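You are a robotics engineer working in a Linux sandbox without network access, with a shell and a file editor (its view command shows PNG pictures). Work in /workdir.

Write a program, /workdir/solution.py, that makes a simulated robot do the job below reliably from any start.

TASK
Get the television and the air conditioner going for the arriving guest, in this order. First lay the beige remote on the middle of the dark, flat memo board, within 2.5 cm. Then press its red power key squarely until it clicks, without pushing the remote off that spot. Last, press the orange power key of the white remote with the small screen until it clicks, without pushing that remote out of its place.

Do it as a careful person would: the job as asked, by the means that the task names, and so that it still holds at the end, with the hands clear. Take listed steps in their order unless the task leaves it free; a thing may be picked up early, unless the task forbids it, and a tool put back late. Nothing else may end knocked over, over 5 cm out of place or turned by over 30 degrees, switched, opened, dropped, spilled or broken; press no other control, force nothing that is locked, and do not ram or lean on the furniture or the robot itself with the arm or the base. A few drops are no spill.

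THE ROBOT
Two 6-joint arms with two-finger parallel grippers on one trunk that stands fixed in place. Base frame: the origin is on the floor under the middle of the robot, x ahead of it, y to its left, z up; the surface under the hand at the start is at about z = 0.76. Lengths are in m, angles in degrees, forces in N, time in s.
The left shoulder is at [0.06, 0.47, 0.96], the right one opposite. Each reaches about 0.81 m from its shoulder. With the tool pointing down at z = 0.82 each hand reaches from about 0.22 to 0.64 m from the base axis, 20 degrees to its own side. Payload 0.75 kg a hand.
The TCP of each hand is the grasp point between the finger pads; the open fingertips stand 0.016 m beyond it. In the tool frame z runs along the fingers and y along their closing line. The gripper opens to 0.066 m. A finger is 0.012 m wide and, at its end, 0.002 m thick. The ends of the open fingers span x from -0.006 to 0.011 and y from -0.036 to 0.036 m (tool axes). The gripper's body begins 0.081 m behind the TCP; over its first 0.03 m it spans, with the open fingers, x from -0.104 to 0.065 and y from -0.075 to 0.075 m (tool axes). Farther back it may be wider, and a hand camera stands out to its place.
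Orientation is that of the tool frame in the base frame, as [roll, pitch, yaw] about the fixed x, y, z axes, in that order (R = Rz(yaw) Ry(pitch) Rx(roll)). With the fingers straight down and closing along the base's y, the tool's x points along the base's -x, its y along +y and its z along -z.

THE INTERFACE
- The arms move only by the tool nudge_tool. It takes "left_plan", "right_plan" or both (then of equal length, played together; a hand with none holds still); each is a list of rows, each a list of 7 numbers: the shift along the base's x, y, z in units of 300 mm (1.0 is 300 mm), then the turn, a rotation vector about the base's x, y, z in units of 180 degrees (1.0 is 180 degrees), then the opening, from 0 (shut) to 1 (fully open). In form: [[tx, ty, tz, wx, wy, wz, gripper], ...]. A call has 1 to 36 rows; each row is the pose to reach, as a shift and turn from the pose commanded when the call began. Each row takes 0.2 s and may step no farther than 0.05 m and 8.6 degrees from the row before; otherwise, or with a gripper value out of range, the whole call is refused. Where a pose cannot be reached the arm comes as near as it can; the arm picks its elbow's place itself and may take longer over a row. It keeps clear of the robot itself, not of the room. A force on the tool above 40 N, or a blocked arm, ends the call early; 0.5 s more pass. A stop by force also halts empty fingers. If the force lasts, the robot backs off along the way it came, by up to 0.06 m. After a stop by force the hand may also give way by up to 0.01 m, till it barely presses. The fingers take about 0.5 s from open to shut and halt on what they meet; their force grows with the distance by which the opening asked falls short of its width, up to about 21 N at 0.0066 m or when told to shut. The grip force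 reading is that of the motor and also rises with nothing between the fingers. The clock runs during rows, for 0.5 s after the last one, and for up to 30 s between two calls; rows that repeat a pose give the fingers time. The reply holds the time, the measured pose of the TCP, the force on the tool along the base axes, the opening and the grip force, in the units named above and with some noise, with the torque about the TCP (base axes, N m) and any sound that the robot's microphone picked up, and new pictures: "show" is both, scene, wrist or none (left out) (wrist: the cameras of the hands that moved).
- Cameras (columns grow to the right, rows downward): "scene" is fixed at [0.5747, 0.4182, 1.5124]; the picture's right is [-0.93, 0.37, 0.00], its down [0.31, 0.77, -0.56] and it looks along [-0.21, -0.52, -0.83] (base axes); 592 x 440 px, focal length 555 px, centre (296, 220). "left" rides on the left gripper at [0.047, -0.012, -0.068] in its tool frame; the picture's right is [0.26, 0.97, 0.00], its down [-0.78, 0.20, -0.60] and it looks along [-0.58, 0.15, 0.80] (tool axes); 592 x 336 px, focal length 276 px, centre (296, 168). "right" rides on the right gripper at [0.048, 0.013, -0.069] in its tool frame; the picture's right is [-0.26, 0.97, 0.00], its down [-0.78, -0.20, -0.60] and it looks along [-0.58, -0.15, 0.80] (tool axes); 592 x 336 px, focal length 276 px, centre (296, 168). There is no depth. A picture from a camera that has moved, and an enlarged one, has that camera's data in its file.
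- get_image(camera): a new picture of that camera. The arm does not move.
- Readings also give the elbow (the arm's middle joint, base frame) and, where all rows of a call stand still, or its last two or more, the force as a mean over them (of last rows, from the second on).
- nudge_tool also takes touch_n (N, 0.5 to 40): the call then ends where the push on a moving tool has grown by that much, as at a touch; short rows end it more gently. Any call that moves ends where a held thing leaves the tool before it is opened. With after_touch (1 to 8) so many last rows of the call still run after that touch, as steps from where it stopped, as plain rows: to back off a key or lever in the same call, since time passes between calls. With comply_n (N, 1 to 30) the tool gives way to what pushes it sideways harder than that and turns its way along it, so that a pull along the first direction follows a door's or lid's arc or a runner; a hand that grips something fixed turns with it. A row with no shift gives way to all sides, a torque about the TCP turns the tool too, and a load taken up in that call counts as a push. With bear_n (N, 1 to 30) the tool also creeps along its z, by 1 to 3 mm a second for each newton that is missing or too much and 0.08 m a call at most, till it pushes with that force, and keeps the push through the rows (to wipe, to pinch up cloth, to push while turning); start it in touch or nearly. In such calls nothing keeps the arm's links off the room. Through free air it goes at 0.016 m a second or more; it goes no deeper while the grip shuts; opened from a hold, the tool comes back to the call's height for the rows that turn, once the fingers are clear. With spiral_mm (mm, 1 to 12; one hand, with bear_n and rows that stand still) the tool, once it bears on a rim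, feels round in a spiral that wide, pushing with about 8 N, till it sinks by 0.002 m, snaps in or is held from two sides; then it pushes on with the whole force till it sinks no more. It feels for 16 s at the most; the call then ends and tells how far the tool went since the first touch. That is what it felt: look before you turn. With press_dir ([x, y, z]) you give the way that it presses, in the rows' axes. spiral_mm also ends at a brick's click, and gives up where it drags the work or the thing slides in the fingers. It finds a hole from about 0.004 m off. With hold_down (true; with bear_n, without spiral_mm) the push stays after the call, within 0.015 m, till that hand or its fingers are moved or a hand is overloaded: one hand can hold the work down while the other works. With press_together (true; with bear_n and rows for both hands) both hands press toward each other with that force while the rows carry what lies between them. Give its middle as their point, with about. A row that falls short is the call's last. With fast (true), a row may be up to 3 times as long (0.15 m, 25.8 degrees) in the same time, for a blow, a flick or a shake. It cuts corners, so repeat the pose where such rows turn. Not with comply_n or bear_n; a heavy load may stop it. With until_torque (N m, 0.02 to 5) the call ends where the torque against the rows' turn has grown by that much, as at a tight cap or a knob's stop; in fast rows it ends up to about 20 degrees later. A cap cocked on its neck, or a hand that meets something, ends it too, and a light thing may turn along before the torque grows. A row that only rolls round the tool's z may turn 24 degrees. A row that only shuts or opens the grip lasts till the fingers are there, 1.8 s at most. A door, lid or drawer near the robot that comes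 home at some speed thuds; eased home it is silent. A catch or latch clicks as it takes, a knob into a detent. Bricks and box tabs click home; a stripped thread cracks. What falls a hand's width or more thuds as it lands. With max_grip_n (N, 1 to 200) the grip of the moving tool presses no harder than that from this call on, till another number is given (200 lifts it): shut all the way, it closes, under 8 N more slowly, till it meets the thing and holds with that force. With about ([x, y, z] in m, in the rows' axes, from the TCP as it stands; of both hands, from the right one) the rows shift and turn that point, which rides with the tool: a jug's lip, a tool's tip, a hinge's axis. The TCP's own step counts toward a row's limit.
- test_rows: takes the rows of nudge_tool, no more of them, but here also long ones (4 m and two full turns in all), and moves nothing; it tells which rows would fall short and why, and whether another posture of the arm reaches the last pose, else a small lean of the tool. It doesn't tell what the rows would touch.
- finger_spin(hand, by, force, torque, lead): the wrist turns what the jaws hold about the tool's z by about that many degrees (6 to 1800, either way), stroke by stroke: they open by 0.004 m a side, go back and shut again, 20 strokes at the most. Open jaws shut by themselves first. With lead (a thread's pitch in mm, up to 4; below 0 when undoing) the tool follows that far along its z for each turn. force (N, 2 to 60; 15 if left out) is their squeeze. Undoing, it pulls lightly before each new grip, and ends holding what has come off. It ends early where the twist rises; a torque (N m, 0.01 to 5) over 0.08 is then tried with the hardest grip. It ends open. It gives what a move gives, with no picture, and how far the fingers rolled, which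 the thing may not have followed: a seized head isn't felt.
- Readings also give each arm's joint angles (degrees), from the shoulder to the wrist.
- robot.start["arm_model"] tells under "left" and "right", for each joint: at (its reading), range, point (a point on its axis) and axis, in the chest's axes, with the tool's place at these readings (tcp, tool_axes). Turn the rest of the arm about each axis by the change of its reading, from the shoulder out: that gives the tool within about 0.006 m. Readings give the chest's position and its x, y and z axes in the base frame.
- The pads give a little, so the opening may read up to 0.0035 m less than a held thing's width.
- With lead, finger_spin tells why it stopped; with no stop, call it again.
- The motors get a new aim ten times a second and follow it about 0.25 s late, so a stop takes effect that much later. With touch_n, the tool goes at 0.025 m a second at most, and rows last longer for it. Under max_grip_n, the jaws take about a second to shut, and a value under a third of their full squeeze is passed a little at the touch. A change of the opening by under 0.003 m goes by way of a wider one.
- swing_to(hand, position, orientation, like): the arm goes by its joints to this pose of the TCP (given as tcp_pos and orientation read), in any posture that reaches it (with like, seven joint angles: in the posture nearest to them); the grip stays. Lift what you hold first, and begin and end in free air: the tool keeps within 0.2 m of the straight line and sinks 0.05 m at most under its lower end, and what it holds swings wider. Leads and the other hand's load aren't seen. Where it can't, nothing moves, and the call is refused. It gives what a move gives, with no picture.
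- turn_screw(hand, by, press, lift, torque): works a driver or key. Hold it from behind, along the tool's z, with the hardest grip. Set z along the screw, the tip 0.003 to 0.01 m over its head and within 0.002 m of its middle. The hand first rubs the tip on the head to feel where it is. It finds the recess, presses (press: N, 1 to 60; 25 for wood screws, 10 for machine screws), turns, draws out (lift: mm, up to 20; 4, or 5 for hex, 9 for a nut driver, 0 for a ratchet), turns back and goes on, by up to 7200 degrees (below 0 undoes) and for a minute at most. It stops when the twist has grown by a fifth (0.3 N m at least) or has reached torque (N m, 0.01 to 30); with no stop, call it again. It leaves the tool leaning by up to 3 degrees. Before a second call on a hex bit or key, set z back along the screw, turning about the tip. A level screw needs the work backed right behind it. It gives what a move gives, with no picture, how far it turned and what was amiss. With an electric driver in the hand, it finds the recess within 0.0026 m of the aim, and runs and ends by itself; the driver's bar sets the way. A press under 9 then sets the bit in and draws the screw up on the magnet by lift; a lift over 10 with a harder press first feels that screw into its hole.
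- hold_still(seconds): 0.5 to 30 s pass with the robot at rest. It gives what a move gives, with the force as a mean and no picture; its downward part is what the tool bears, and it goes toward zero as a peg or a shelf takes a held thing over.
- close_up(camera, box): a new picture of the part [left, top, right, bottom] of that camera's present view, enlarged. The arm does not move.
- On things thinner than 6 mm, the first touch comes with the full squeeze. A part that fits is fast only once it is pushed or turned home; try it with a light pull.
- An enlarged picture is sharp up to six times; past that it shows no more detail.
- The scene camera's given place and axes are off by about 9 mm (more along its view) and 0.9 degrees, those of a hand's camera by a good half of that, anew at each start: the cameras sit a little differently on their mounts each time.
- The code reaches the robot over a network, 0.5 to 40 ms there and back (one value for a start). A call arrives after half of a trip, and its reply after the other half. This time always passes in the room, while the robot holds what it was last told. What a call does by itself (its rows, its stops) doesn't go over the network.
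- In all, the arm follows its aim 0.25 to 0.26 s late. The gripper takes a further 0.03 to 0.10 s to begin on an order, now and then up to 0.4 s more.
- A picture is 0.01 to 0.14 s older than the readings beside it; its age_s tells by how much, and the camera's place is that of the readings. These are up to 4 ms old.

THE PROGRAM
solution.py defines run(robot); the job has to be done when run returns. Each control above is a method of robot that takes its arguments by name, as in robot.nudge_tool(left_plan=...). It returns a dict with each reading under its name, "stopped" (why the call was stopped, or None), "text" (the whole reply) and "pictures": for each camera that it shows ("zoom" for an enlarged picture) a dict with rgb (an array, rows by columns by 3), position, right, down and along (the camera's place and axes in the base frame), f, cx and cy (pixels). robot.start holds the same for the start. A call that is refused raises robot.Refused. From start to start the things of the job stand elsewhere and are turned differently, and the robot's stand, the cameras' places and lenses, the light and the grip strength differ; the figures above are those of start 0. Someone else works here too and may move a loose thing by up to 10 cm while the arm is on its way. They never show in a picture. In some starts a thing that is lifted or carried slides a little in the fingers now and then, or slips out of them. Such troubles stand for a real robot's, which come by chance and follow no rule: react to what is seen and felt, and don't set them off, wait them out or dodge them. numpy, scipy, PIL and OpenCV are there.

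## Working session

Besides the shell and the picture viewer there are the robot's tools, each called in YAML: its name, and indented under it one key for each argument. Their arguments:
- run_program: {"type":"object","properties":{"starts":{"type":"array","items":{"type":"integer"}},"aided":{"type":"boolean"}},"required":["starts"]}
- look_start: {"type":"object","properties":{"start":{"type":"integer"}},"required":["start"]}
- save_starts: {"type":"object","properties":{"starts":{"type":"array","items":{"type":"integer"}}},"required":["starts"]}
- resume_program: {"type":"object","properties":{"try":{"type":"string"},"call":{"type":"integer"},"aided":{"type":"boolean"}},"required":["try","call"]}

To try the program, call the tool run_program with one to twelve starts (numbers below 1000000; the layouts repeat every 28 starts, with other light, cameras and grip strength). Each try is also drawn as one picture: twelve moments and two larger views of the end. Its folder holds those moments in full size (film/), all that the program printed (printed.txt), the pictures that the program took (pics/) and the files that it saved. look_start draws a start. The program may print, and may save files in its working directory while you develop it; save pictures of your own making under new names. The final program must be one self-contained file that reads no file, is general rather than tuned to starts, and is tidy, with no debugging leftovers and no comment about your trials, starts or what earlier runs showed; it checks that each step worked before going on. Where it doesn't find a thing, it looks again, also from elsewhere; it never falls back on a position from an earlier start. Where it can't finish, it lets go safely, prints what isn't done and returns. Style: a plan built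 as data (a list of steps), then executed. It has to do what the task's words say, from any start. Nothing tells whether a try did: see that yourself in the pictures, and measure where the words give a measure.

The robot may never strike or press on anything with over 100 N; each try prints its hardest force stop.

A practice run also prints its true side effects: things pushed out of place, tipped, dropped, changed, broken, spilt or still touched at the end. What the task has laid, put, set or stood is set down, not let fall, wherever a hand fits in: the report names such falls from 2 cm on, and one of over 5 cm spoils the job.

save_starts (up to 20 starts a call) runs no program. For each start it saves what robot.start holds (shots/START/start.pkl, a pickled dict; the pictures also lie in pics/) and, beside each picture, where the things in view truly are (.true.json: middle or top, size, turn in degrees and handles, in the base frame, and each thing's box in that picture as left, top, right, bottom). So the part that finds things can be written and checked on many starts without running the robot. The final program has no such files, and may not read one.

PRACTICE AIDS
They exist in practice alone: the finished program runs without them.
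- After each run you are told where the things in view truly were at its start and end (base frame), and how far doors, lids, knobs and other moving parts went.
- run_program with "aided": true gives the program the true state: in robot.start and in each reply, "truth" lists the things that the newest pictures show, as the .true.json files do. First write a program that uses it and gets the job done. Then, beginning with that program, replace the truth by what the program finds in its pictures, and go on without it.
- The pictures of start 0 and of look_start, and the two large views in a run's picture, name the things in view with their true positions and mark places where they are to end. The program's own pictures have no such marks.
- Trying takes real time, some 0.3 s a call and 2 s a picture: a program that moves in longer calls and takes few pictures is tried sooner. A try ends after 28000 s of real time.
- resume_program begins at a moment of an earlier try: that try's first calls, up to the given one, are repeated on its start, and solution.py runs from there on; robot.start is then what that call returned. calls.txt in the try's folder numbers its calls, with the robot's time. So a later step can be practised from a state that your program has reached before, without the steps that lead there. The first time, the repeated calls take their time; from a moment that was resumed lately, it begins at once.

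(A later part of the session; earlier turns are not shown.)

View /workdir/runs/036_start320/film.png

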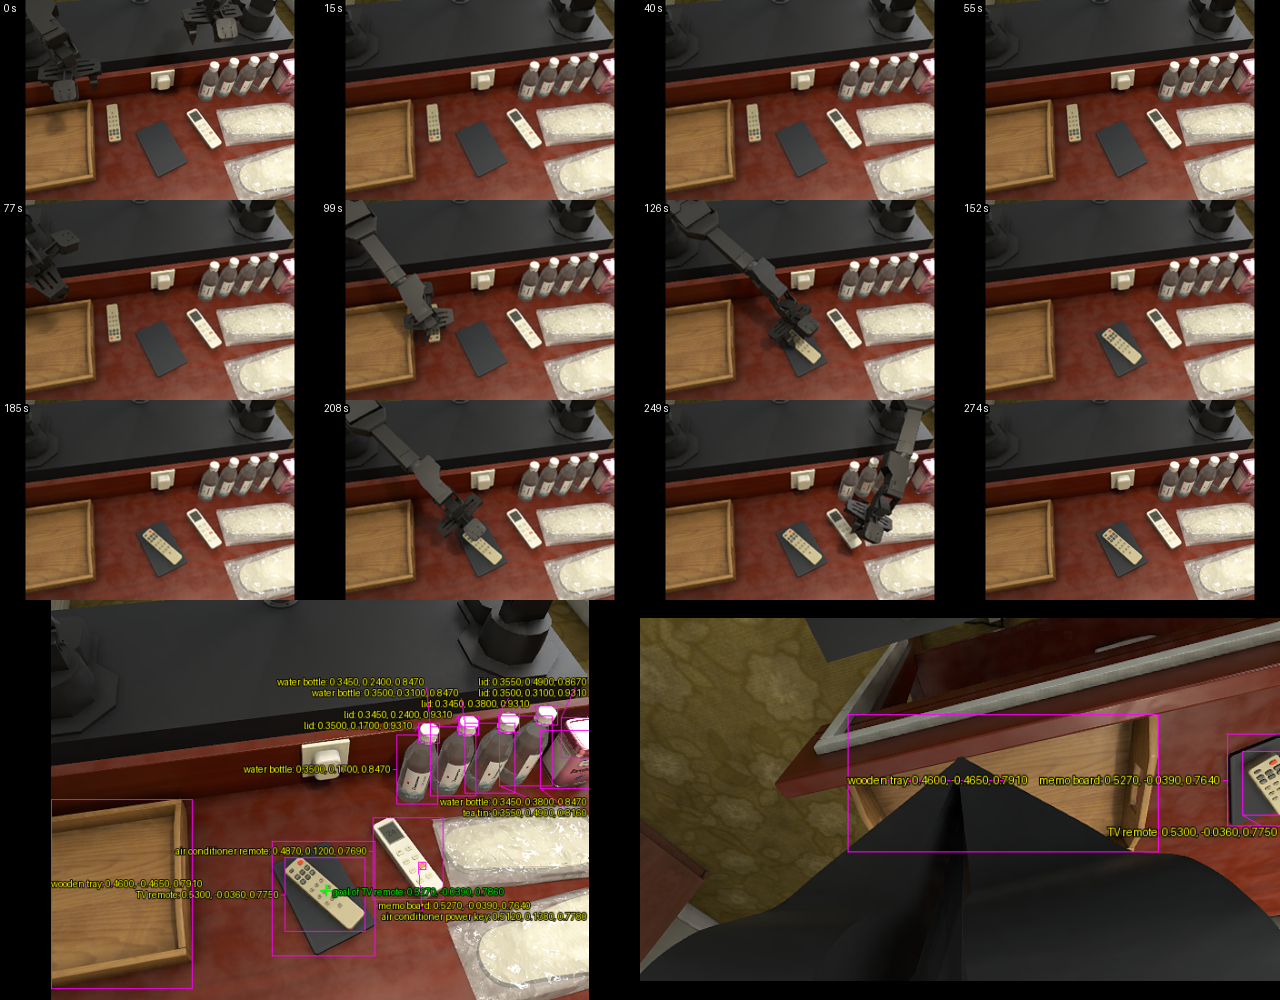

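View /workdir/runs/036_start326/film.png

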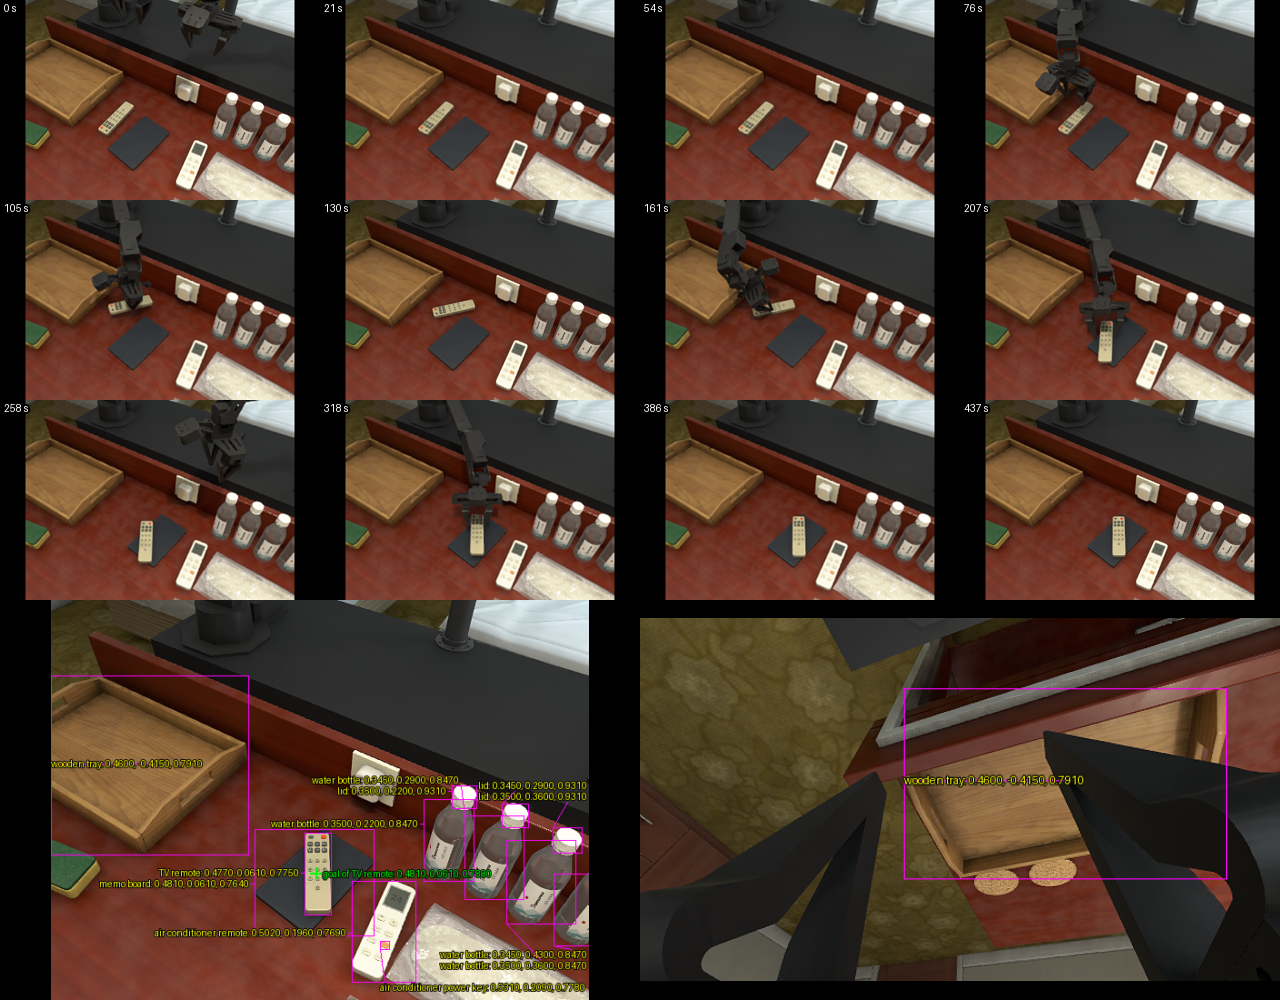

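```bash
cd /workdir && sed -n 60,130p runs/036_start320/calls.txt | tr '\n' ';'; echo; ls runs/036_start320/pics | tr '\n' ' '; ls src; grep -n "def " src/f*.py src/g_job.py
```

```text
60 137.0 s nudge_tool;61 142.0 s nudge_tool;62 142.0 s get_image;63 147.0 s close_up;64 152.3 s close_up;65 155.0 s close_up;66 157.9 s nudge_tool;67 162.5 s nudge_tool;68 164.4 s nudge_tool;69 164.4 s get_image;70 167.2 s nudge_tool;71 167.2 s get_image;72 169.4 s nudge_tool;73 169.4 s get_image;74 170.8 s nudge_tool;75 171.9 s nudge_tool;76 173.1 s nudge_tool;77 173.1 s get_image;78 174.7 s nudge_tool;79 176.4 s nudge_tool;80 177.8 s nudge_tool;81 180.1 s nudge_tool;82 185.1 s nudge_tool;83 185.1 s get_image;84 188.5 s close_up;85 193.0 s close_up;86 195.6 s close_up;87 200.9 s nudge_tool;88 203.0 s nudge_tool;89 203.0 s get_image;90 205.8 s nudge_tool;91 205.8 s get_image;92 208.2 s nudge_tool;93 208.2 s get_image;94 209.6 s nudge_tool;95 210.7 s nudge_tool;96 210.7 s get_image;97 212.3 s nudge_tool;98 214.1 s nudge_tool;99 215.4 s nudge_tool;100 217.7 s nudge_tool;101 222.7 s nudge_tool;102 222.7 s get_image;103 226.8 s close_up;104 231.1 s close_up;105 233.2 s close_up;106 236.1 s nudge_tool;107 240.6 s nudge_tool;108 242.8 s nudge_tool;109 242.8 s get_image;110 245.3 s nudge_tool;111 245.3 s get_image;112 247.8 s nudge_tool;113 247.8 s get_image;114 249.2 s nudge_tool;115 250.4 s nudge_tool;116 251.5 s nudge_tool;117 251.5 s get_image;118 253.1 s nudge_tool;119 254.9 s nudge_tool;120 256.2 s nudge_tool;121 258.6 s nudge_tool;122 263.5 s nudge_tool;123 263.5 s get_image;124 267.4 s close_up;125 271.6 s close_up;126 273.9 s close_up;
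000_left.json 000_left.png 000_right.json 000_right.png 000_scene.json 000_scene.png 004_scene.json 004_scene.png 005_zoom.json 005_zoom.png 006_zoom.json 006_zoom.png 008_zoom.json 008_zoom.png 010_zoom.json 010_zoom.png 013_right.json 013_right.png 014_right.json 014_right.png 015_zoom.json 015_zoom.png 020_left.json 020_left.png 021_left.json 021_left.png 023_zoom.json 023_zoom.png 026_scene.json 026_scene.png 027_zoom.json 027_zoom.png 028_zoom.json 028_zoom.png 030_zoom.json 030_zoom.png 038_right.json 038_right.png 040_right.json 040_right.png 042_right.json 042_right.png 046_right.json 046_right.png 057_right.json 057_right.png 060_right.json 060_right.png 066_right.json 066_right.png 082_scene.json 082_scene.png 083_zoom.json 083_zoom.png 084_zoom.json 084_zoom.png 086_zoom.json 086_zoom.png 091_right.json 091_right.png 093_right.json 093_right.png 095_right.json 095_right.png 100_right.json 100_right.png 107_scene.json 107_scene.png 108_zoom.json 108_zoom.png 109_zoom.json 109_zoom.png 110_zoom.json 110_zoom.png 114_right.json 114_right.png 116_right.json 116_right.png 119_right.json 119_right.png 122_right.json 122_right.png 129_scene.json 129_scene.png 130_zoom.json 130_zoom.png 131_zoom.json 131_zoom.png 132_zoom.json 132_zoom.png 137_left.json 137_left.png 139_left.json 139_left.png 141_left.json 141_left.png 146_left.json 146_left.png 153_scene.json 153_scene.png 154_zoom.json 154_zoom.png 155_zoom.json 155_zoom.png 156_zoom.json 156_zoom.png a_base.py
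b_models.py
c_vision.py
d_search.py
e_arm.py
f_plan.py
g_job.py
src/f_plan.py:16:    def distance(self, points):
src/f_plan.py:28:    def distance(self, points):
src/f_plan.py:34:def corner_distance(a, b):
src/f_plan.py:45:    def add_thing(self, thing, pose):
src/f_plan.py:50:    def add_tray(self, pose):
src/f_plan.py:57:    def add_wall(self, pose, fittings):
src/f_plan.py:64:    def add_bottle(self, pose):
src/f_plan.py:68:    def add_clutter(self, wall, gaps):
src/f_plan.py:72:    def without(self, name):
src/f_plan.py:75:    def clearance(self, poses, points, ignore=()):
src/f_plan.py:89:def hand_bulk(opening):
src/f_plan.py:105:def forearm_bulk():
src/f_plan.py:110:def footprint(thing):
src/f_plan.py:117:def above(poses, height):
src/f_plan.py:123:def tightness(clearance):
src/f_plan.py:127:def cost_of_reaching(arm, room, poses, opening, ignore):
src/f_plan.py:146:def pressing_corner(pose):
src/f_plan.py:151:def pointing_options():
src/f_plan.py:158:def choose_presses(arms, room, thing, places):
src/f_plan.py:176:def grasp_options():
src/f_plan.py:186:def touched_at(place):
src/f_plan.py:191:def grasp_costs(arm, room, places, grasps):
src/f_plan.py:195:def widest_opening(room, place, tool):
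src/f_plan.py:202:def resting_places(room):
src/f_plan.py:210:def key_overhang(room, places):
src/f_plan.py:215:def final_places(arms, room):
src/f_plan.py:224:def carrying_way(arm, room, grasp, start, goal):
src/f_plan.py:260:def choose_carry(arms, room):
src/f_plan.py:293:def cheapest(costs, count):
src/f_plan.py:299:def choose_push(arms, room):
src/g_job.py:6:    def __init__(self, robot):
src/g_job.py:19:    def survey(self):
src/g_job.py:52:    def true_to_height(self, view):
src/g_job.py:60:    def search_by_hand(self, thing):
src/g_job.py:74:    def find_with(self, arm, thing):
src/g_job.py:84:    def is_aligned(self):
src/g_job.py:88:    def align(self):
src/g_job.py:103:    def look_from_afar(self, arm, thing, known):
src/g_job.py:113:    def look_at(self, arm, view, thing, doubt):
src/g_job.py:124:    def require_sight(self, arm, thing, doubts=(0.0,)):
src/g_job.py:132:    def approach(self, arm, thing, goal, opening):
src/g_job.py:142:    def take_aim(self, arm, thing, point, goal, height):
src/g_job.py:152:    def reach_beside(self, arm, tool, opening):
src/g_job.py:161:    def clear_hands(self):
src/g_job.py:171:    def is_laid(self):
src/g_job.py:178:    def move_remote(self):
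src/g_job.py:189:    def push_remote(self, arm, tool, stroke):
src/g_job.py:195:    def carry_remote(self, carry, room):
src/g_job.py:219:    def check_hold(self, arm, held):
src/g_job.py:232:    def board_is_below(self, arm, view):
src/g_job.py:240:    def set_down(self, arm, held, place, planned):
src/g_job.py:249:    def put_down_here(self, arm):
src/g_job.py:260:    def best_press(self, thing):
src/g_job.py:263:    def is_switched_on(self, thing):
src/g_job.py:269:    def press_key(self, thing):
src/g_job.py:291:def agree(seen, known, level_limit, height_limit):
src/g_job.py:297:def lies_over(pose, place, thing):
src/g_job.py:301:def lookout(arm, point):
src/g_job.py:326:def run(robot):
```

View /workdir/dev/m1.png

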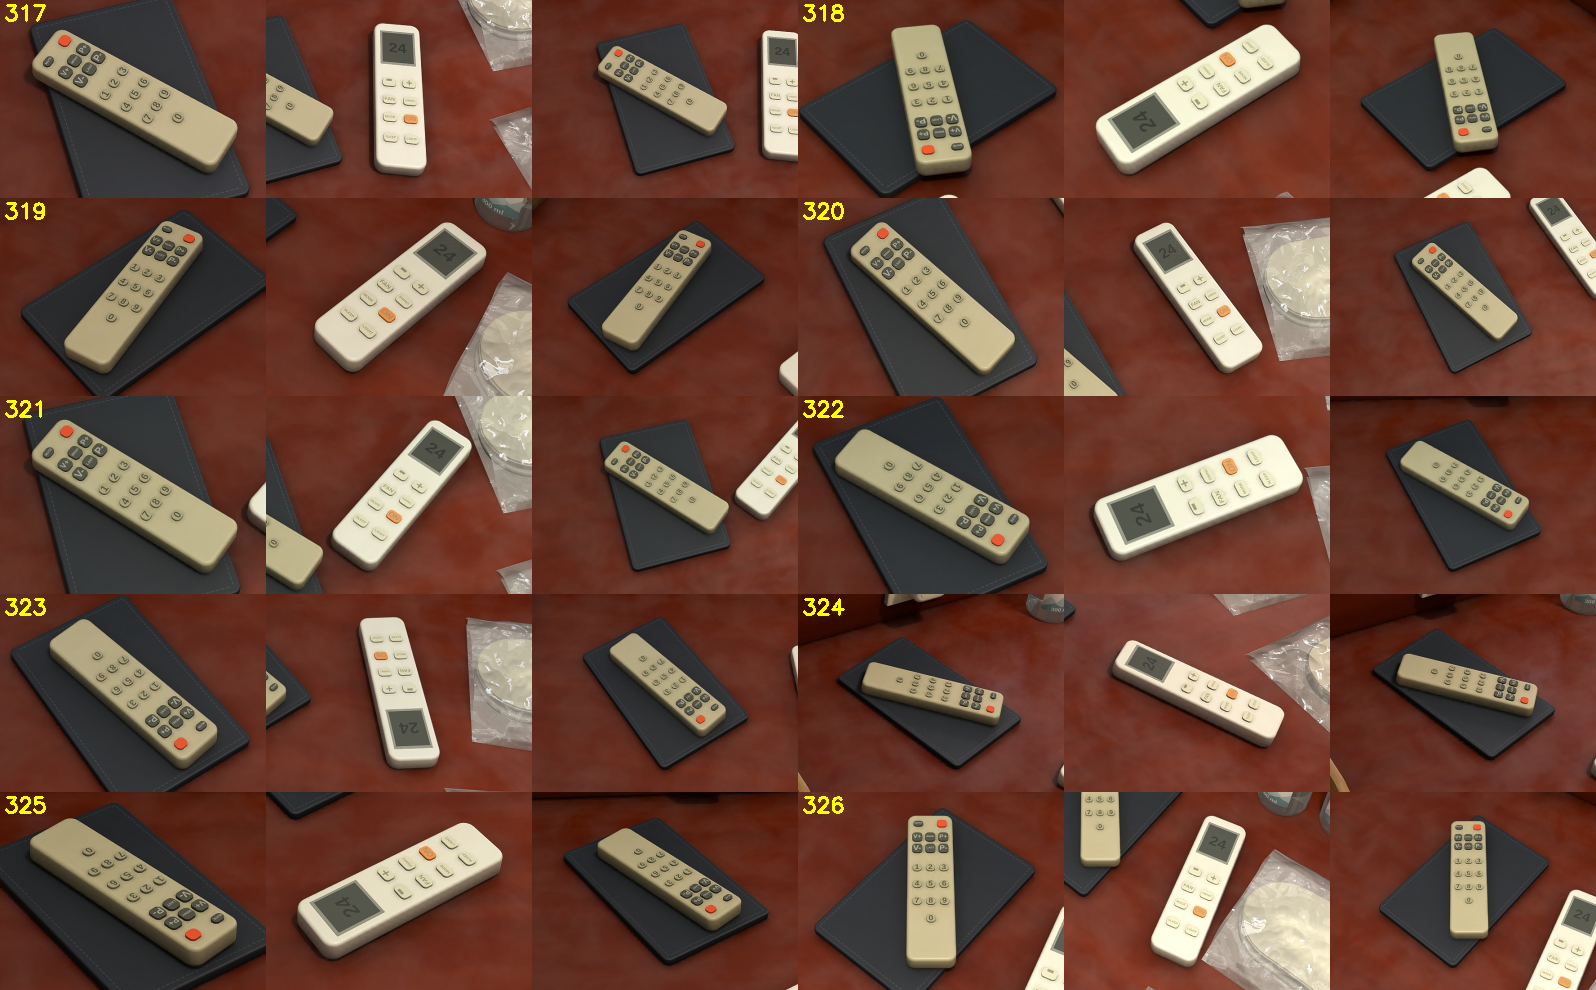

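```bash
cd /workdir && cat src/g_job.py
```

```text
# ---------------------------------------------------------------- the job

class Job:
    def __init__(self, robot):
        self.robot = robot
        self.arms = [Arm(robot, side) for side in ("right", "left")]
        self.room = Room()
        self.scene_pose = None
        self.in_scene = {}  # the things that the scene camera shows, and their poses
        self.landmarks = {}  # the things by which the hands were aligned, and where they lay
        self.target = None  # the tool pose that the present attempt heads for
        self.clicks = {TV: 0, AC: 0}
        self.screen_is_on = None

    # Looking

    def survey(self):
        """Take the hands out of the way and find where everything is now."""
        self.clear_hands()
        view = View(self.robot.get_image(camera="scene")["pictures"]["scene"], self.scene_pose)
        if self.scene_pose is None:
            self.scene_pose = view.pose = self.true_to_height(view)
        room, seen = Room(failures=self.room.failures), {}
        tray = find_tray(view)
        if tray is not None:
            room.add_tray(tray)
            view.hide(transform(tray, TRAY.parts[0].points))
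        for thing in (TV, AC, BOARD):
            seen[thing] = find_thing(self.robot, "scene", view, thing)
            if seen[thing]:
                view.hide(transform(seen[thing].pose, thing.parts[0].points))
        self.in_scene = {thing: put_on_level(seen[thing], thing, DESK_Z) for thing in (BOARD, AC, TV) if seen[thing]}
        for thing in (BOARD, AC, TV):
            seen[thing] = seen[thing] or self.search_by_hand(thing)
            on_board = thing is not BOARD and lies_over(seen[thing].pose, room.places[BOARD], BOARD)
            room.add_thing(thing, put_on_level(seen[thing], thing, DESK_Z + on_board * BOARD.size[2]))
            if thing not in self.in_scene:
                view.hide(transform(room.places[thing], thing.parts[0].points))
        for bottle in find_bottles(view):
            room.add_bottle(bottle)
            view.hide(transform(bottle, np.vstack([part.points for part in BOTTLE.parts])))
        wall = find_wall(view)
        if wall is None:
            raise Setback("the desk's back wall isn't in view")
        room.add_wall(wall, find_wall_fittings(view, wall))
        room.add_clutter(wall, find_clutter(view, wall))
        self.screen_is_on = screen_is_on(seen[AC])
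        self.room = room

    def true_to_height(self, view):
        """The scene camera's pose, raised or lowered until a thing of known size lies on the desk."""
        for thing in (BOARD, TV, AC):
            seen = find_thing(self.robot, "scene", view, thing)
            if seen:
                return shifted(view.pose, (DESK_Z - seen.pose[2, 3]) * UP)
        return view.pose

    def search_by_hand(self, thing):
        """A sighting of a thing that the scene camera misses, in line with the things that it shows."""
        for arm in self.arms:
            arm.set_jaws(OPEN)
            for aside in (0, 0.2, -0.2):
                arm.travel(lookout(arm, DESK_MIDDLE + (0, aside, 0)))
                any(self.look_from_afar(arm, *landmark) for landmark in self.in_scene.items())
                seen = self.find_with(arm, thing)
                if seen:
                    arm.park()
                    return seen
            arm.park()
        raise Setback(f"the {thing.name} is nowhere to be seen")

    def find_with(self, arm, thing):
        """Search a hand's whole view for a thing; the board may have the beige remote lying across it."""
        view = arm.view()
        seen = find_thing(self.robot, arm.side, view, thing)
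        cover = thing is BOARD and not seen and find_thing(self.robot, arm.side, view, TV)
        if cover:
            view.hide(transform(cover.pose, TV.parts[0].points))
            seen = find_thing(self.robot, arm.side, view, thing)
        return seen

    def is_aligned(self):
        gaps = [gap_between(self.room.places[thing], place) for thing, place in self.landmarks.items()]
        return max(gaps, default=np.inf) < 0.008

    def align(self):
        """Let each hand look at a thing that the scene camera sees too, so that all three agree."""
        landmarks = {}
        for arm in self.arms:
            arm.set_jaws(OPEN)
            for thing in self.in_scene or self.room.places:
                known = landmarks[thing] = self.room.places[thing]
                arm.travel(lookout(arm, known[:3, 3]))
                if arm.calibrate() and self.look_from_afar(arm, thing, known):
                    break
            else:
                raise Setback(f"the {arm.side} hand's camera finds nothing to go by")
            arm.park()
        self.landmarks = landmarks

    def look_from_afar(self, arm, thing, known):
        """Correct the arm's readings by a thing of known pose, wherever that is in its camera's view."""
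        seen = self.find_with(arm, thing)
        if seen and thing is BOARD and seen.pose[:3, 0] @ known[:3, 0] < 0:
            seen.pose = seen.pose @ turn_about("z", np.pi)
        if not seen or not agree(seen.pose, known, 0.08, 0.04):
            return False
        arm.anchor(seen.pose, known)
        return True

    def look_at(self, arm, view, thing, doubt):
        """Correct the arm's readings by where its camera sees the thing; False if that isn't in its place."""
        known = self.room.places[thing]
        offsets = sorted(product(set(np.linspace(-doubt, doubt, 5)), repeat=2), key=np.linalg.norm)
        guesses = [shifted(known, (x, y, 0)) for x, y in offsets]
        seen = best_fit(view, thing, guesses, expected=known)
        if seen is None or not agree(seen, known, 0.012 + doubt, 0.013):
            return False
        arm.anchor(seen, known)
        return True

    def require_sight(self, arm, thing, doubts=(0.0,)):
        view = arm.view()
        if not any(self.look_at(arm, view, thing, doubt) for doubt in doubts):
            self.landmarks = {}
            raise Setback(f"the {thing.name} isn't where it was")

    # Moving about

    def approach(self, arm, thing, goal, opening):
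        """Bring the tool to just above goal, with an eye on the thing."""
        self.target = goal
        arm.set_jaws(opening)
        arm.travel(arm.joints_for(above(goal, STANDOFF)))
        self.look_at(arm, arm.view(), thing, 0.012)
        for height, doubts in ((0.05, (0.012,)), (0.028, (0.0, 0.012))):
            arm.glide(above(goal, height))
            self.require_sight(arm, thing, doubts)

    def take_aim(self, arm, thing, point, goal, height):
        """Hover at this height, sure by a last look that the shoulder alone brings a point of the tool to goal."""
        for spare in (0.006, 0.002, 0, 0):
            arm.line_up(point, goal, height + spare)
            self.require_sight(arm, thing)
            if np.linalg.norm(arm.landing_error(point, goal)) < 0.0015:
                return
        if np.linalg.norm(arm.landing_error(point, goal)) > 0.0025:
            raise Setback(f"the {arm.side} hand doesn't settle over the {thing.name}")

    def reach_beside(self, arm, tool, opening):
        """Bring the open fingers down at the sides of the beige remote."""
        spot = point_of(tool, FINGER_END)
        self.approach(arm, TV, tool, opening)
        self.take_aim(arm, TV, FINGER_END, spot + 0.005 * UP, 0.013)
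        arm.sink(point_of(arm.pose, FINGER_END)[2] - spot[2])
        if point_of(arm.pose, FINGER_END)[2] > spot[2] + 0.005:
            raise Setback("the fingers don't get down beside the beige remote")

    def clear_hands(self):
        for arm in self.arms:
            if arm.pose[2, 3] < DESK_Z + STANDOFF:
                low = arm.pose
                arm.rise(0.025)
                arm.glide(above(low, STANDOFF))
            arm.park()

    # The beige remote's way to the board

    def is_laid(self):
        gap = gap_between(self.room.places[TV], self.room.places[BOARD])
        if self.is_switched_on(TV):
            return gap < 0.02
        is_borne = key_overhang(self.room, self.room.places[TV]) < 0.002
        return gap < 0.013 and is_borne and np.isfinite(self.best_press(TV)[0])

    def move_remote(self):
        """Carry the beige remote to the board, or do what has to come first to that end."""
        for room in (self.room, self.room.without("clutter")):
            carry = choose_carry(self.arms, room)
            if carry:
                return self.carry_remote(carry, room)
        cost, arm, tool, stroke = choose_push(self.arms, room)
        if not np.isfinite(cost):
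            raise GiveUp("neither hand can get at the beige remote")
        self.push_remote(arm, tool, stroke)

    def push_remote(self, arm, tool, stroke):
        self.reach_beside(arm, tool, OPEN)
        for share in (0.2, 0.4, 0.6, 0.8, 1, 0.85):
            goal = point_of(tool, FINGER_END) + share * stroke
            arm.steer(FINGER_END, goal - point_of(arm.pose, FINGER_END))

    def carry_remote(self, carry, room):
        arm, start, goal = carry.arm, room.places[TV], carry.goal
        self.reach_beside(arm, start @ carry.grasp, widest_opening(room, start, start @ carry.grasp))
        way = carry.way @ carry.grasp
        if arm.leeway(way).min() < 2 * DEG:
            raise Setback("seen from close by, this grasp leaves the arm too little reach")
        try:
            arm.set_jaws(0)
            held = self.check_hold(arm, np.linalg.inv(arm.pose) @ start)[0]
            arm.rise(0.015)
            arm.glide(way[0], 0.01)
            held = self.check_hold(arm, held)[0]
            arm.follow(arm.joints_for(way), 0.012)
            held, view = self.check_hold(arm, held)
            if carry.is_last and not self.board_is_below(arm, view):
                arm.follow(arm.joints_for(way[::-1]), 0.012)
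                goal = start
            self.set_down(arm, held, goal, goal @ carry.grasp)
        except (Setback, self.robot.Refused):
            self.put_down_here(arm)
            raise
        finally:
            arm.set_jaws(widest_opening(room, goal, arm.pose))

    def check_hold(self, arm, held):
        """Where the beige remote sits in the hand now, and the view past it."""
        if not arm.holds(TV.size[1]):
            raise Setback("the beige remote isn't between the fingers")
        view = arm.view()
        guesses = [arm.pose @ held @ make_pose((slide, 0, -sink), (0, tip * DEG, 0))
                   for slide, sink, tip in product((0, -0.005, 0.005, -0.01, 0.01), (0, 0.005), (0, -6, 6))]
        seen = best_fit(view, TV, guesses)
        if seen is None:
            raise Setback("the beige remote doesn't sit in the hand as it should")
        view.hide(transform(seen, TV.parts[0].points), 5)
        return np.linalg.inv(arm.pose) @ seen, view

    def board_is_below(self, arm, view):
        """Take bearings on the board, past the held remote; False if the view shows bare desk in its place."""
        if self.look_at(arm, view, BOARD, 0.022):
            return True
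        top = np.transpose(grid(*(np.linspace(-0.45, 0.45, 12) * side for side in BOARD.size[:2]), BOARD.size[2]))
        spots = transform(self.room.places[BOARD], top)
        return np.sum(view.shows(spots) & is_mahogany(view.colours(spots))) <= 0.5 * np.sum(view.shows(spots))

    def set_down(self, arm, held, place, planned):
        """Lower the held remote until it rests at this place."""
        level = above(place @ np.linalg.inv(held), 0.011)
        if arm.leeway(level) < 0 or np.linalg.norm(difference(level, planned)[3:]) > 12 * DEG:
            level = shifted(planned, place[:3, 3] + 0.011 * UP - point_of(planned, held[:3, 3]))
        arm.glide(level, 0.008)
        arm.line_up(held[:3, 3], place[:3, 3], 0.008)
        self.put_down_here(arm)

    def put_down_here(self, arm):
        """Sink until what the hand holds takes its weight, and stop pushing."""
        if arm.holds(TV.size[1]):
            arm.follow([arm.joints + 0.1 * DEG * arm.TILT])
            arm.sink(0.1)
            arm.relax()
        else:
            arm.rise(0.015)

    # The keys

    def best_press(self, thing):
        return choose_presses(self.arms, self.room, thing, self.room.places[thing][None])[0]

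    def is_switched_on(self, thing):
        """Each click of a power key toggles; the white remote also tells its state on its screen."""
        if thing is AC and self.clicks[AC] and self.screen_is_on is not None:
            return self.screen_is_on
        return self.clicks[thing] % 2 == 1

    def press_key(self, thing):
        """Push the power key home with the corner of one fingertip.

        The stroke is brisk and unbroken, since a key that lingers half pressed rattles and toggles twice.
        """
        cost, arm, tool = self.best_press(thing)
        if not np.isfinite(cost):
            raise GiveUp(f"neither hand can reach the power key of the {thing.name}")
        corner, key = pressing_corner(tool), point_of(self.room.places[thing], thing.key)
        self.approach(arm, thing, tool, 0)
        before = arm.clicks
        try:
            self.take_aim(arm, thing, corner, key, 0.01)
            arm.bear_down(point_of(arm.pose, corner)[2] - key[2] + KEY_STROKE, retries=0)
        finally:
            with suppress(Setback):
                arm.rise(0.025)
            self.clicks[thing] += arm.clicks - before
        if arm.clicks == before:
            raise Setback(f"the power key of the {thing.name} didn't click")


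def agree(seen, known, level_limit, height_limit):
    change = difference(seen, known)
    return (np.hypot(*change[:2]) < level_limit and abs(change[2]) < height_limit
            and np.linalg.norm(change[3:]) < 14 * DEG)


def lies_over(pose, place, thing):
    return np.all(np.abs(point_of(np.linalg.inv(place), pose[:3, 3])[:2]) < np.divide(thing.size[:2], 2))


def lookout(arm, point):
    """Joint angles at which the hand's camera looks at this point from above everything."""
    base = arm.shoulder + arm.shift
    x, y, _ = point - base
    out = make_pose((np.clip(np.hypot(x, y) - 0.15, 0.25, 0.51), 0, 0)) @ turn_about("y", np.pi)
    return arm.joints_for(flat_pose(base[0], base[1], TRAVEL_Z, np.arctan2(y, x)) @ out)


@dataclass
class Step:
    aim: str
    is_done: callable
    attempt: callable


PLAN = [
    Step("align the hands with the scene camera", Job.is_aligned, Job.align),
    Step("lay the beige remote on the middle of the memo board", Job.is_laid, Job.move_remote),
    Step("press the red power key of the beige remote",
         partial(Job.is_switched_on, thing=TV), partial(Job.press_key, thing=TV)),
    Step("press the orange power key of the white remote",
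         partial(Job.is_switched_on, thing=AC), partial(Job.press_key, thing=AC)),
]


def run(robot):
    """After every attempt, look afresh and go on with the first step that isn't done."""
    job, left = Job(robot), PLAN
    for _ in range(MAX_ATTEMPTS):
        try:
            job.survey()
            left = [step for step in PLAN if not step.is_done(job)]
            if not left:
                print("Done: the beige remote lies on the memo board and both power keys have clicked.")
                return
            print("Next:", left[0].aim)
            job.target = None
            left[0].attempt(job)
        except (Setback, robot.Refused) as trouble:
            print("Setback:", trouble)
            if job.target is not None:
                job.room.failures.append(job.target)
        except GiveUp as reason:
            print("Giving up:", reason)
            break
    with suppress(Setback, robot.Refused):
        job.clear_hands()
    print("Not done:", "; ".join(step.aim for step in left))
```

```bash
cd /workdir && cat src/e_arm.py
```

```text
# ---------------------------------------------------------------- the arms

class Arm:
    """One arm with its camera. Its poses are those of the tool, in the room as the scene camera sees it.

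    Joints: swing of the waist, tilt of the upper arm, bend of the elbow, roll of the forearm,
    pitch of the wrist, spin of the hand.
    """
    LOW = np.array([-170, -80, 24, -95, 10, -174]) * DEG
    HIGH = np.array([170, 90, 170, 95, 126, 174]) * DEG
    PLAY = np.array([0.13, 1.3, 0.35, 0.17, 0.12, 0.17]) * DEG  # friction holds a joint this far off its aim
    USUAL_SAG = np.array([0, -0.95, 0, 0, 0.25, 0]) * DEG  # a joint's aim minus its angle, apart from the play
    PARKED = np.array([0, -32, 109, 0, 103, 0]) * DEG
    STRETCHED = 40 * DEG  # with less bend in the elbow, friction alone may read as a force that stops the arm
    BRACE = 0.7  # share of its play by which the resting elbow leans the way that the shoulder works
    TILT = np.eye(6)[1]

    def __init__(self, robot, side):
        self.robot, self.side = robot, side
        model = robot.start["arm_model"][side]
        corners = np.array([model["point"][1], model["point"][3], model["point"][5], model["tcp"]])
        self.shoulder = corners[0] + robot.start["chest position"]
        self.links = np.linalg.norm(np.diff(corners, axis=0), axis=1)
        self.shift, self.bias = np.zeros(3), np.eye(3)  # from the tool as read to the tool as seen
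        self.clicks = 0
        self.take_in(robot.start)
        self.opening = OPEN
        self.aim, self.sag, self.way = self.joints + self.USUAL_SAG, self.USUAL_SAG, np.zeros(6)
        self.given_mount = np.linalg.inv(self.reading) @ camera_pose(robot.start["pictures"][side])
        self.mount = self.given_mount

    # Readings and kinematics

    def take_in(self, reply):
        turn = Rotation.from_euler("xyz", reply[self.side + "_orientation"], degrees=True).as_rotvec()
        self.reading = make_pose(reply[self.side + "_tcp_pos"], turn)
        self.width = reply[self.side + "_gripper_width"]
        self.listen(reply)

    def listen(self, reply):
        self.clicks += str(reply.get("heard")).count("click")

    @property
    def pose(self):
        return shifted(turned(self.reading, self.bias), self.shift)

    @property
    def joints(self):
        return self.joints_for(self.pose)

    def joints_for(self, poses):
        upper, fore, hand = self.links
        poses = turned(poses, self.bias.T)
        x, y, z = np.moveaxis(point_of(poses, (0, 0, -hand)) - self.shift - self.shoulder, -1, 0)
        bend = np.arccos(np.clip((x * x + y * y + z * z - upper ** 2 - fore ** 2) / (2 * upper * fore), -1, 1))
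        tilt = np.arctan2(np.hypot(x, y), z) - np.arctan2(fore * np.sin(bend), upper + fore * np.cos(bend))
        swing = np.arctan2(y, x)
        wrist = turn_about("y", -tilt - bend) @ turn_about("z", -swing) @ poses
        return np.stack([swing, tilt, bend, np.arctan2(wrist[..., 1, 2], wrist[..., 0, 2]),
                         np.arccos(np.clip(wrist[..., 2, 2], -1, 1)),
                         np.arctan2(wrist[..., 2, 1], -wrist[..., 2, 0])], -1)

    def frames_at(self, joints):
        """The frame at the far end of each joint's link."""
        frames = [make_pose(self.shoulder + self.shift)]
        for axis, angle, link in zip("zyyzyz", np.moveaxis(joints, -1, 0), (0, *self.links[:2], 0, 0, self.links[2])):
            frames.append(frames[-1] @ turn_about(axis, angle) @ make_pose(link * UP))
        return frames[1:]

    def pose_at(self, joints):
        return turned(self.frames_at(joints)[-1], self.bias)

    def leeway(self, poses):
        """How far the joints stay from the nearest end of their usable ranges."""
        joints = self.joints_for(poses)
        return np.minimum(joints - self.LOW, self.HIGH - joints).min(-1)

    def reach(self, poses):
        return np.linalg.norm(poses[..., :2, 3] - (self.shoulder + self.shift)[:2], axis=-1)

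    def holds(self, width):
        return self.opening == 0 and abs(self.width - width) < 0.007

    # The camera

    def photograph(self):
        reply = self.robot.get_image(camera=self.side)
        self.listen(reply)
        return reply["pictures"][self.side]

    def view(self):
        view = View(self.photograph(), self.pose @ self.mount)
        for side in (1, -1):
            view.hide(transform(self.pose, finger(self.width, side, WHOLE_FINGER)), 4)
        return view

    def calibrate(self):
        """Find where the camera sits from where it shows the open fingertips; False if they aren't clear."""
        pictures = self.robot.start["pictures"][self.side], self.photograph()
        views = [View(picture, self.given_mount) for picture in pictures]
        aside, ahead = np.linspace(-0.012, 0.012, 5), np.linspace(-0.02, 0.02, 5)
        guesses = make_pose(np.transpose(grid(aside, aside, ahead)) @ self.given_mount[:3, :3].T)
        fits = [fit_outlines(views, fingertips(self.width), guess, [0.008] * 3 + [0.01] * 3, 0.005)
                for guess in guesses]
        fit = max(fits, key=lambda fit: fit.matched.sum())
        if np.any(fit.matched <= 0.7 * fit.seen):
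            return False
        self.mount = np.linalg.inv(fit.pose) @ self.given_mount
        return True

    def anchor(self, seen, known):
        """Correct the readings so that a thing seen at one pose stands at its known pose."""
        tool = known @ np.linalg.inv(seen) @ self.pose
        self.bias = tool[:3, :3] @ self.reading[:3, :3].T
        self.shift = tool[:3, 3] - self.reading[:3, 3]

    # Moving

    def send(self, aims, pace=0.02, retries=2):
        """Lead the motors' aim through these joint angles, pace metres to a row at most."""
        rows = [self.aim]
        for aim in np.maximum(aims, self.LOW - 12 * DEG):
            step = difference(self.pose_at(aim), self.pose_at(rows[-1]))
            count = max(np.linalg.norm(step[:3]) / pace, np.linalg.norm(step[3:]) / min(6 * pace, 7 * DEG),
                        np.abs(aim - rows[-1]).max() / (7 * DEG))
            rows += list(np.linspace(rows[-1], aim, int(count) + 2)[1:])
        rows = rows[1:] + [rows[-1]] * 2
        for first in range(0, len(rows), 24):
            batch = rows[first:first + 24]
            start, *poses = self.frames_at(np.array([self.aim, *batch]))[-1]
            plan = [[*(difference(pose, start) / np.repeat([0.3, np.pi], 3)).tolist(), self.opening / OPEN]
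                    for pose in poses]
            reply = self.robot.nudge_tool(**{self.side + "_plan": plan}, show="none")
            self.take_in(reply)
            self.aim = batch[-1]
            if reply["stopped"]:
                self.aim = self.joints
                if retries and self.joints[2] < self.STRETCHED and "force" in reply["stopped"]:
                    reached = np.linalg.norm(rows - self.joints - self.sag, axis=1).argmin()
                    return self.send(rows[reached:], pace, retries - 1)
                self.way = np.zeros(6)
                raise Setback(f"the {self.side} arm was stopped: {reply['stopped']}")

    def follow(self, path, pace=0.02):
        """Move through these joint angles, leading each joint by its play and its sag."""
        aims, last = [], self.joints
        for joints in path:
            way = np.where(np.abs(joints - last) > 0.03 * DEG, np.sign(joints - last), self.way)
            if np.any(way[1:3] != self.way[1:3]):
                aims.append(last + self.sag + way * self.PLAY)
            aims.append(joints + self.sag + way * self.PLAY)
            self.way, last = way, joints
        self.send(aims, pace)
        self.learn_sag()

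    def learn_sag(self):
        """Note how far the joints rest off their aims. What exceeds a likely sag is taken as a miscount of the aim."""
        rest = self.joints + self.way * self.PLAY
        self.sag = self.USUAL_SAG + np.clip(self.aim - rest - self.USUAL_SAG, -3 * DEG, 3 * DEG)
        self.aim = rest + self.sag

    def glide(self, goal, pace=0.02):
        """Move the tool to goal along a straight line."""
        self.follow(self.joints_for(line(self.pose, goal)), pace)

    def travel(self, joints):
        """Rise above everything on the desk, cross over and come down at these joint angles."""
        path = np.linspace(self.joints, joints, 9)
        for _ in range(3):
            poses = self.pose_at(path)
            path = path - np.outer(np.maximum(TRAVEL_Z - poses[:, 2, 3], 0) / self.reach(poses), self.TILT)
        self.follow(path, 0.04)
        if path[-1, 1] < joints[1]:
            self.follow([joints], 0.025)

    def park(self):
        if np.abs(self.joints - self.PARKED).max() > 6 * DEG:
            self.travel(self.PARKED)

    def slopes(self, point):
        """How a point of the tool moves with each joint."""
        return (point_of(self.pose_at(self.joints + 1e-4 * np.eye(6)), point) - point_of(self.pose, point)) / 1e-4

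    def steer(self, point, shift):
        """Shift a point of the tool a little, without the elbow and without turning the shoulder back.

        The play of these two would spoil the step.
        """
        slopes = self.slopes(point) * np.array([1, 1, 0, 1, 1, 0])[:, None]
        step = slopes @ np.linalg.solve(slopes.T @ slopes + 0.001 * np.eye(3), shift)
        step[1] = max(step[1], 0)
        self.follow([self.joints + step], 0.008)

    def landing_error(self, point, goal):
        """By how much a point of the tool would miss goal if the shoulder alone brought it down."""
        down = self.slopes(point)[1]
        offset = goal - point_of(self.pose, point)
        return offset - down * offset[2] / down[2]

    def line_up(self, point, goal, height):
        """Come down to about this height, to a spot from which the shoulder alone takes a point to goal."""
        self.way[2] = self.BRACE
        for _ in range(6):
            error, down = self.landing_error(point, goal), self.slopes(point)[1]
            spare = point_of(self.pose, point)[2] - goal[2] - height
            if spare < (0.002 if np.linalg.norm(error) < 0.0012 else -0.003):
                break
            self.steer(point, 0.9 * error - down / down[2] * np.clip(0.6 * spare, 0, 0.007))

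    def bear_down(self, depth, retries=2):
        """Lower the aim by the shoulder alone; the soft joints turn what the tool can't follow into a light push."""
        before = self.pose[2, 3]
        self.send([self.aim + self.TILT * depth / self.reach(self.pose)], 0.0125, retries)
        return before - self.pose[2, 3]

    def sink(self, depth):
        """Go down by the shoulder alone, until that is done or something bears the tool."""
        floor, lag = self.pose[2, 3] - depth, 0
        while self.pose[2, 3] > floor + 0.0015 and lag < 0.008:
            step = np.clip(0.6 * (self.pose[2, 3] - floor), 0.002, 0.004)
            lag += step - self.bear_down(step)

    def rise(self, height):
        """Go up by the shoulder alone, so that nothing drags or dips on the way."""
        self.way[1:3] = -1, -self.BRACE
        aim = self.joints + self.sag + self.way * self.PLAY - self.TILT * height / self.reach(self.pose)
        self.send([np.r_[self.aim[0], aim[1:3], self.aim[3:]]])
        self.learn_sag()

    def relax(self):
        self.way = np.zeros(6)
        self.send([self.joints + self.sag])

    def set_jaws(self, opening):
        if opening != self.opening:
            self.opening = opening
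            self.send([self.aim] * 4)
```

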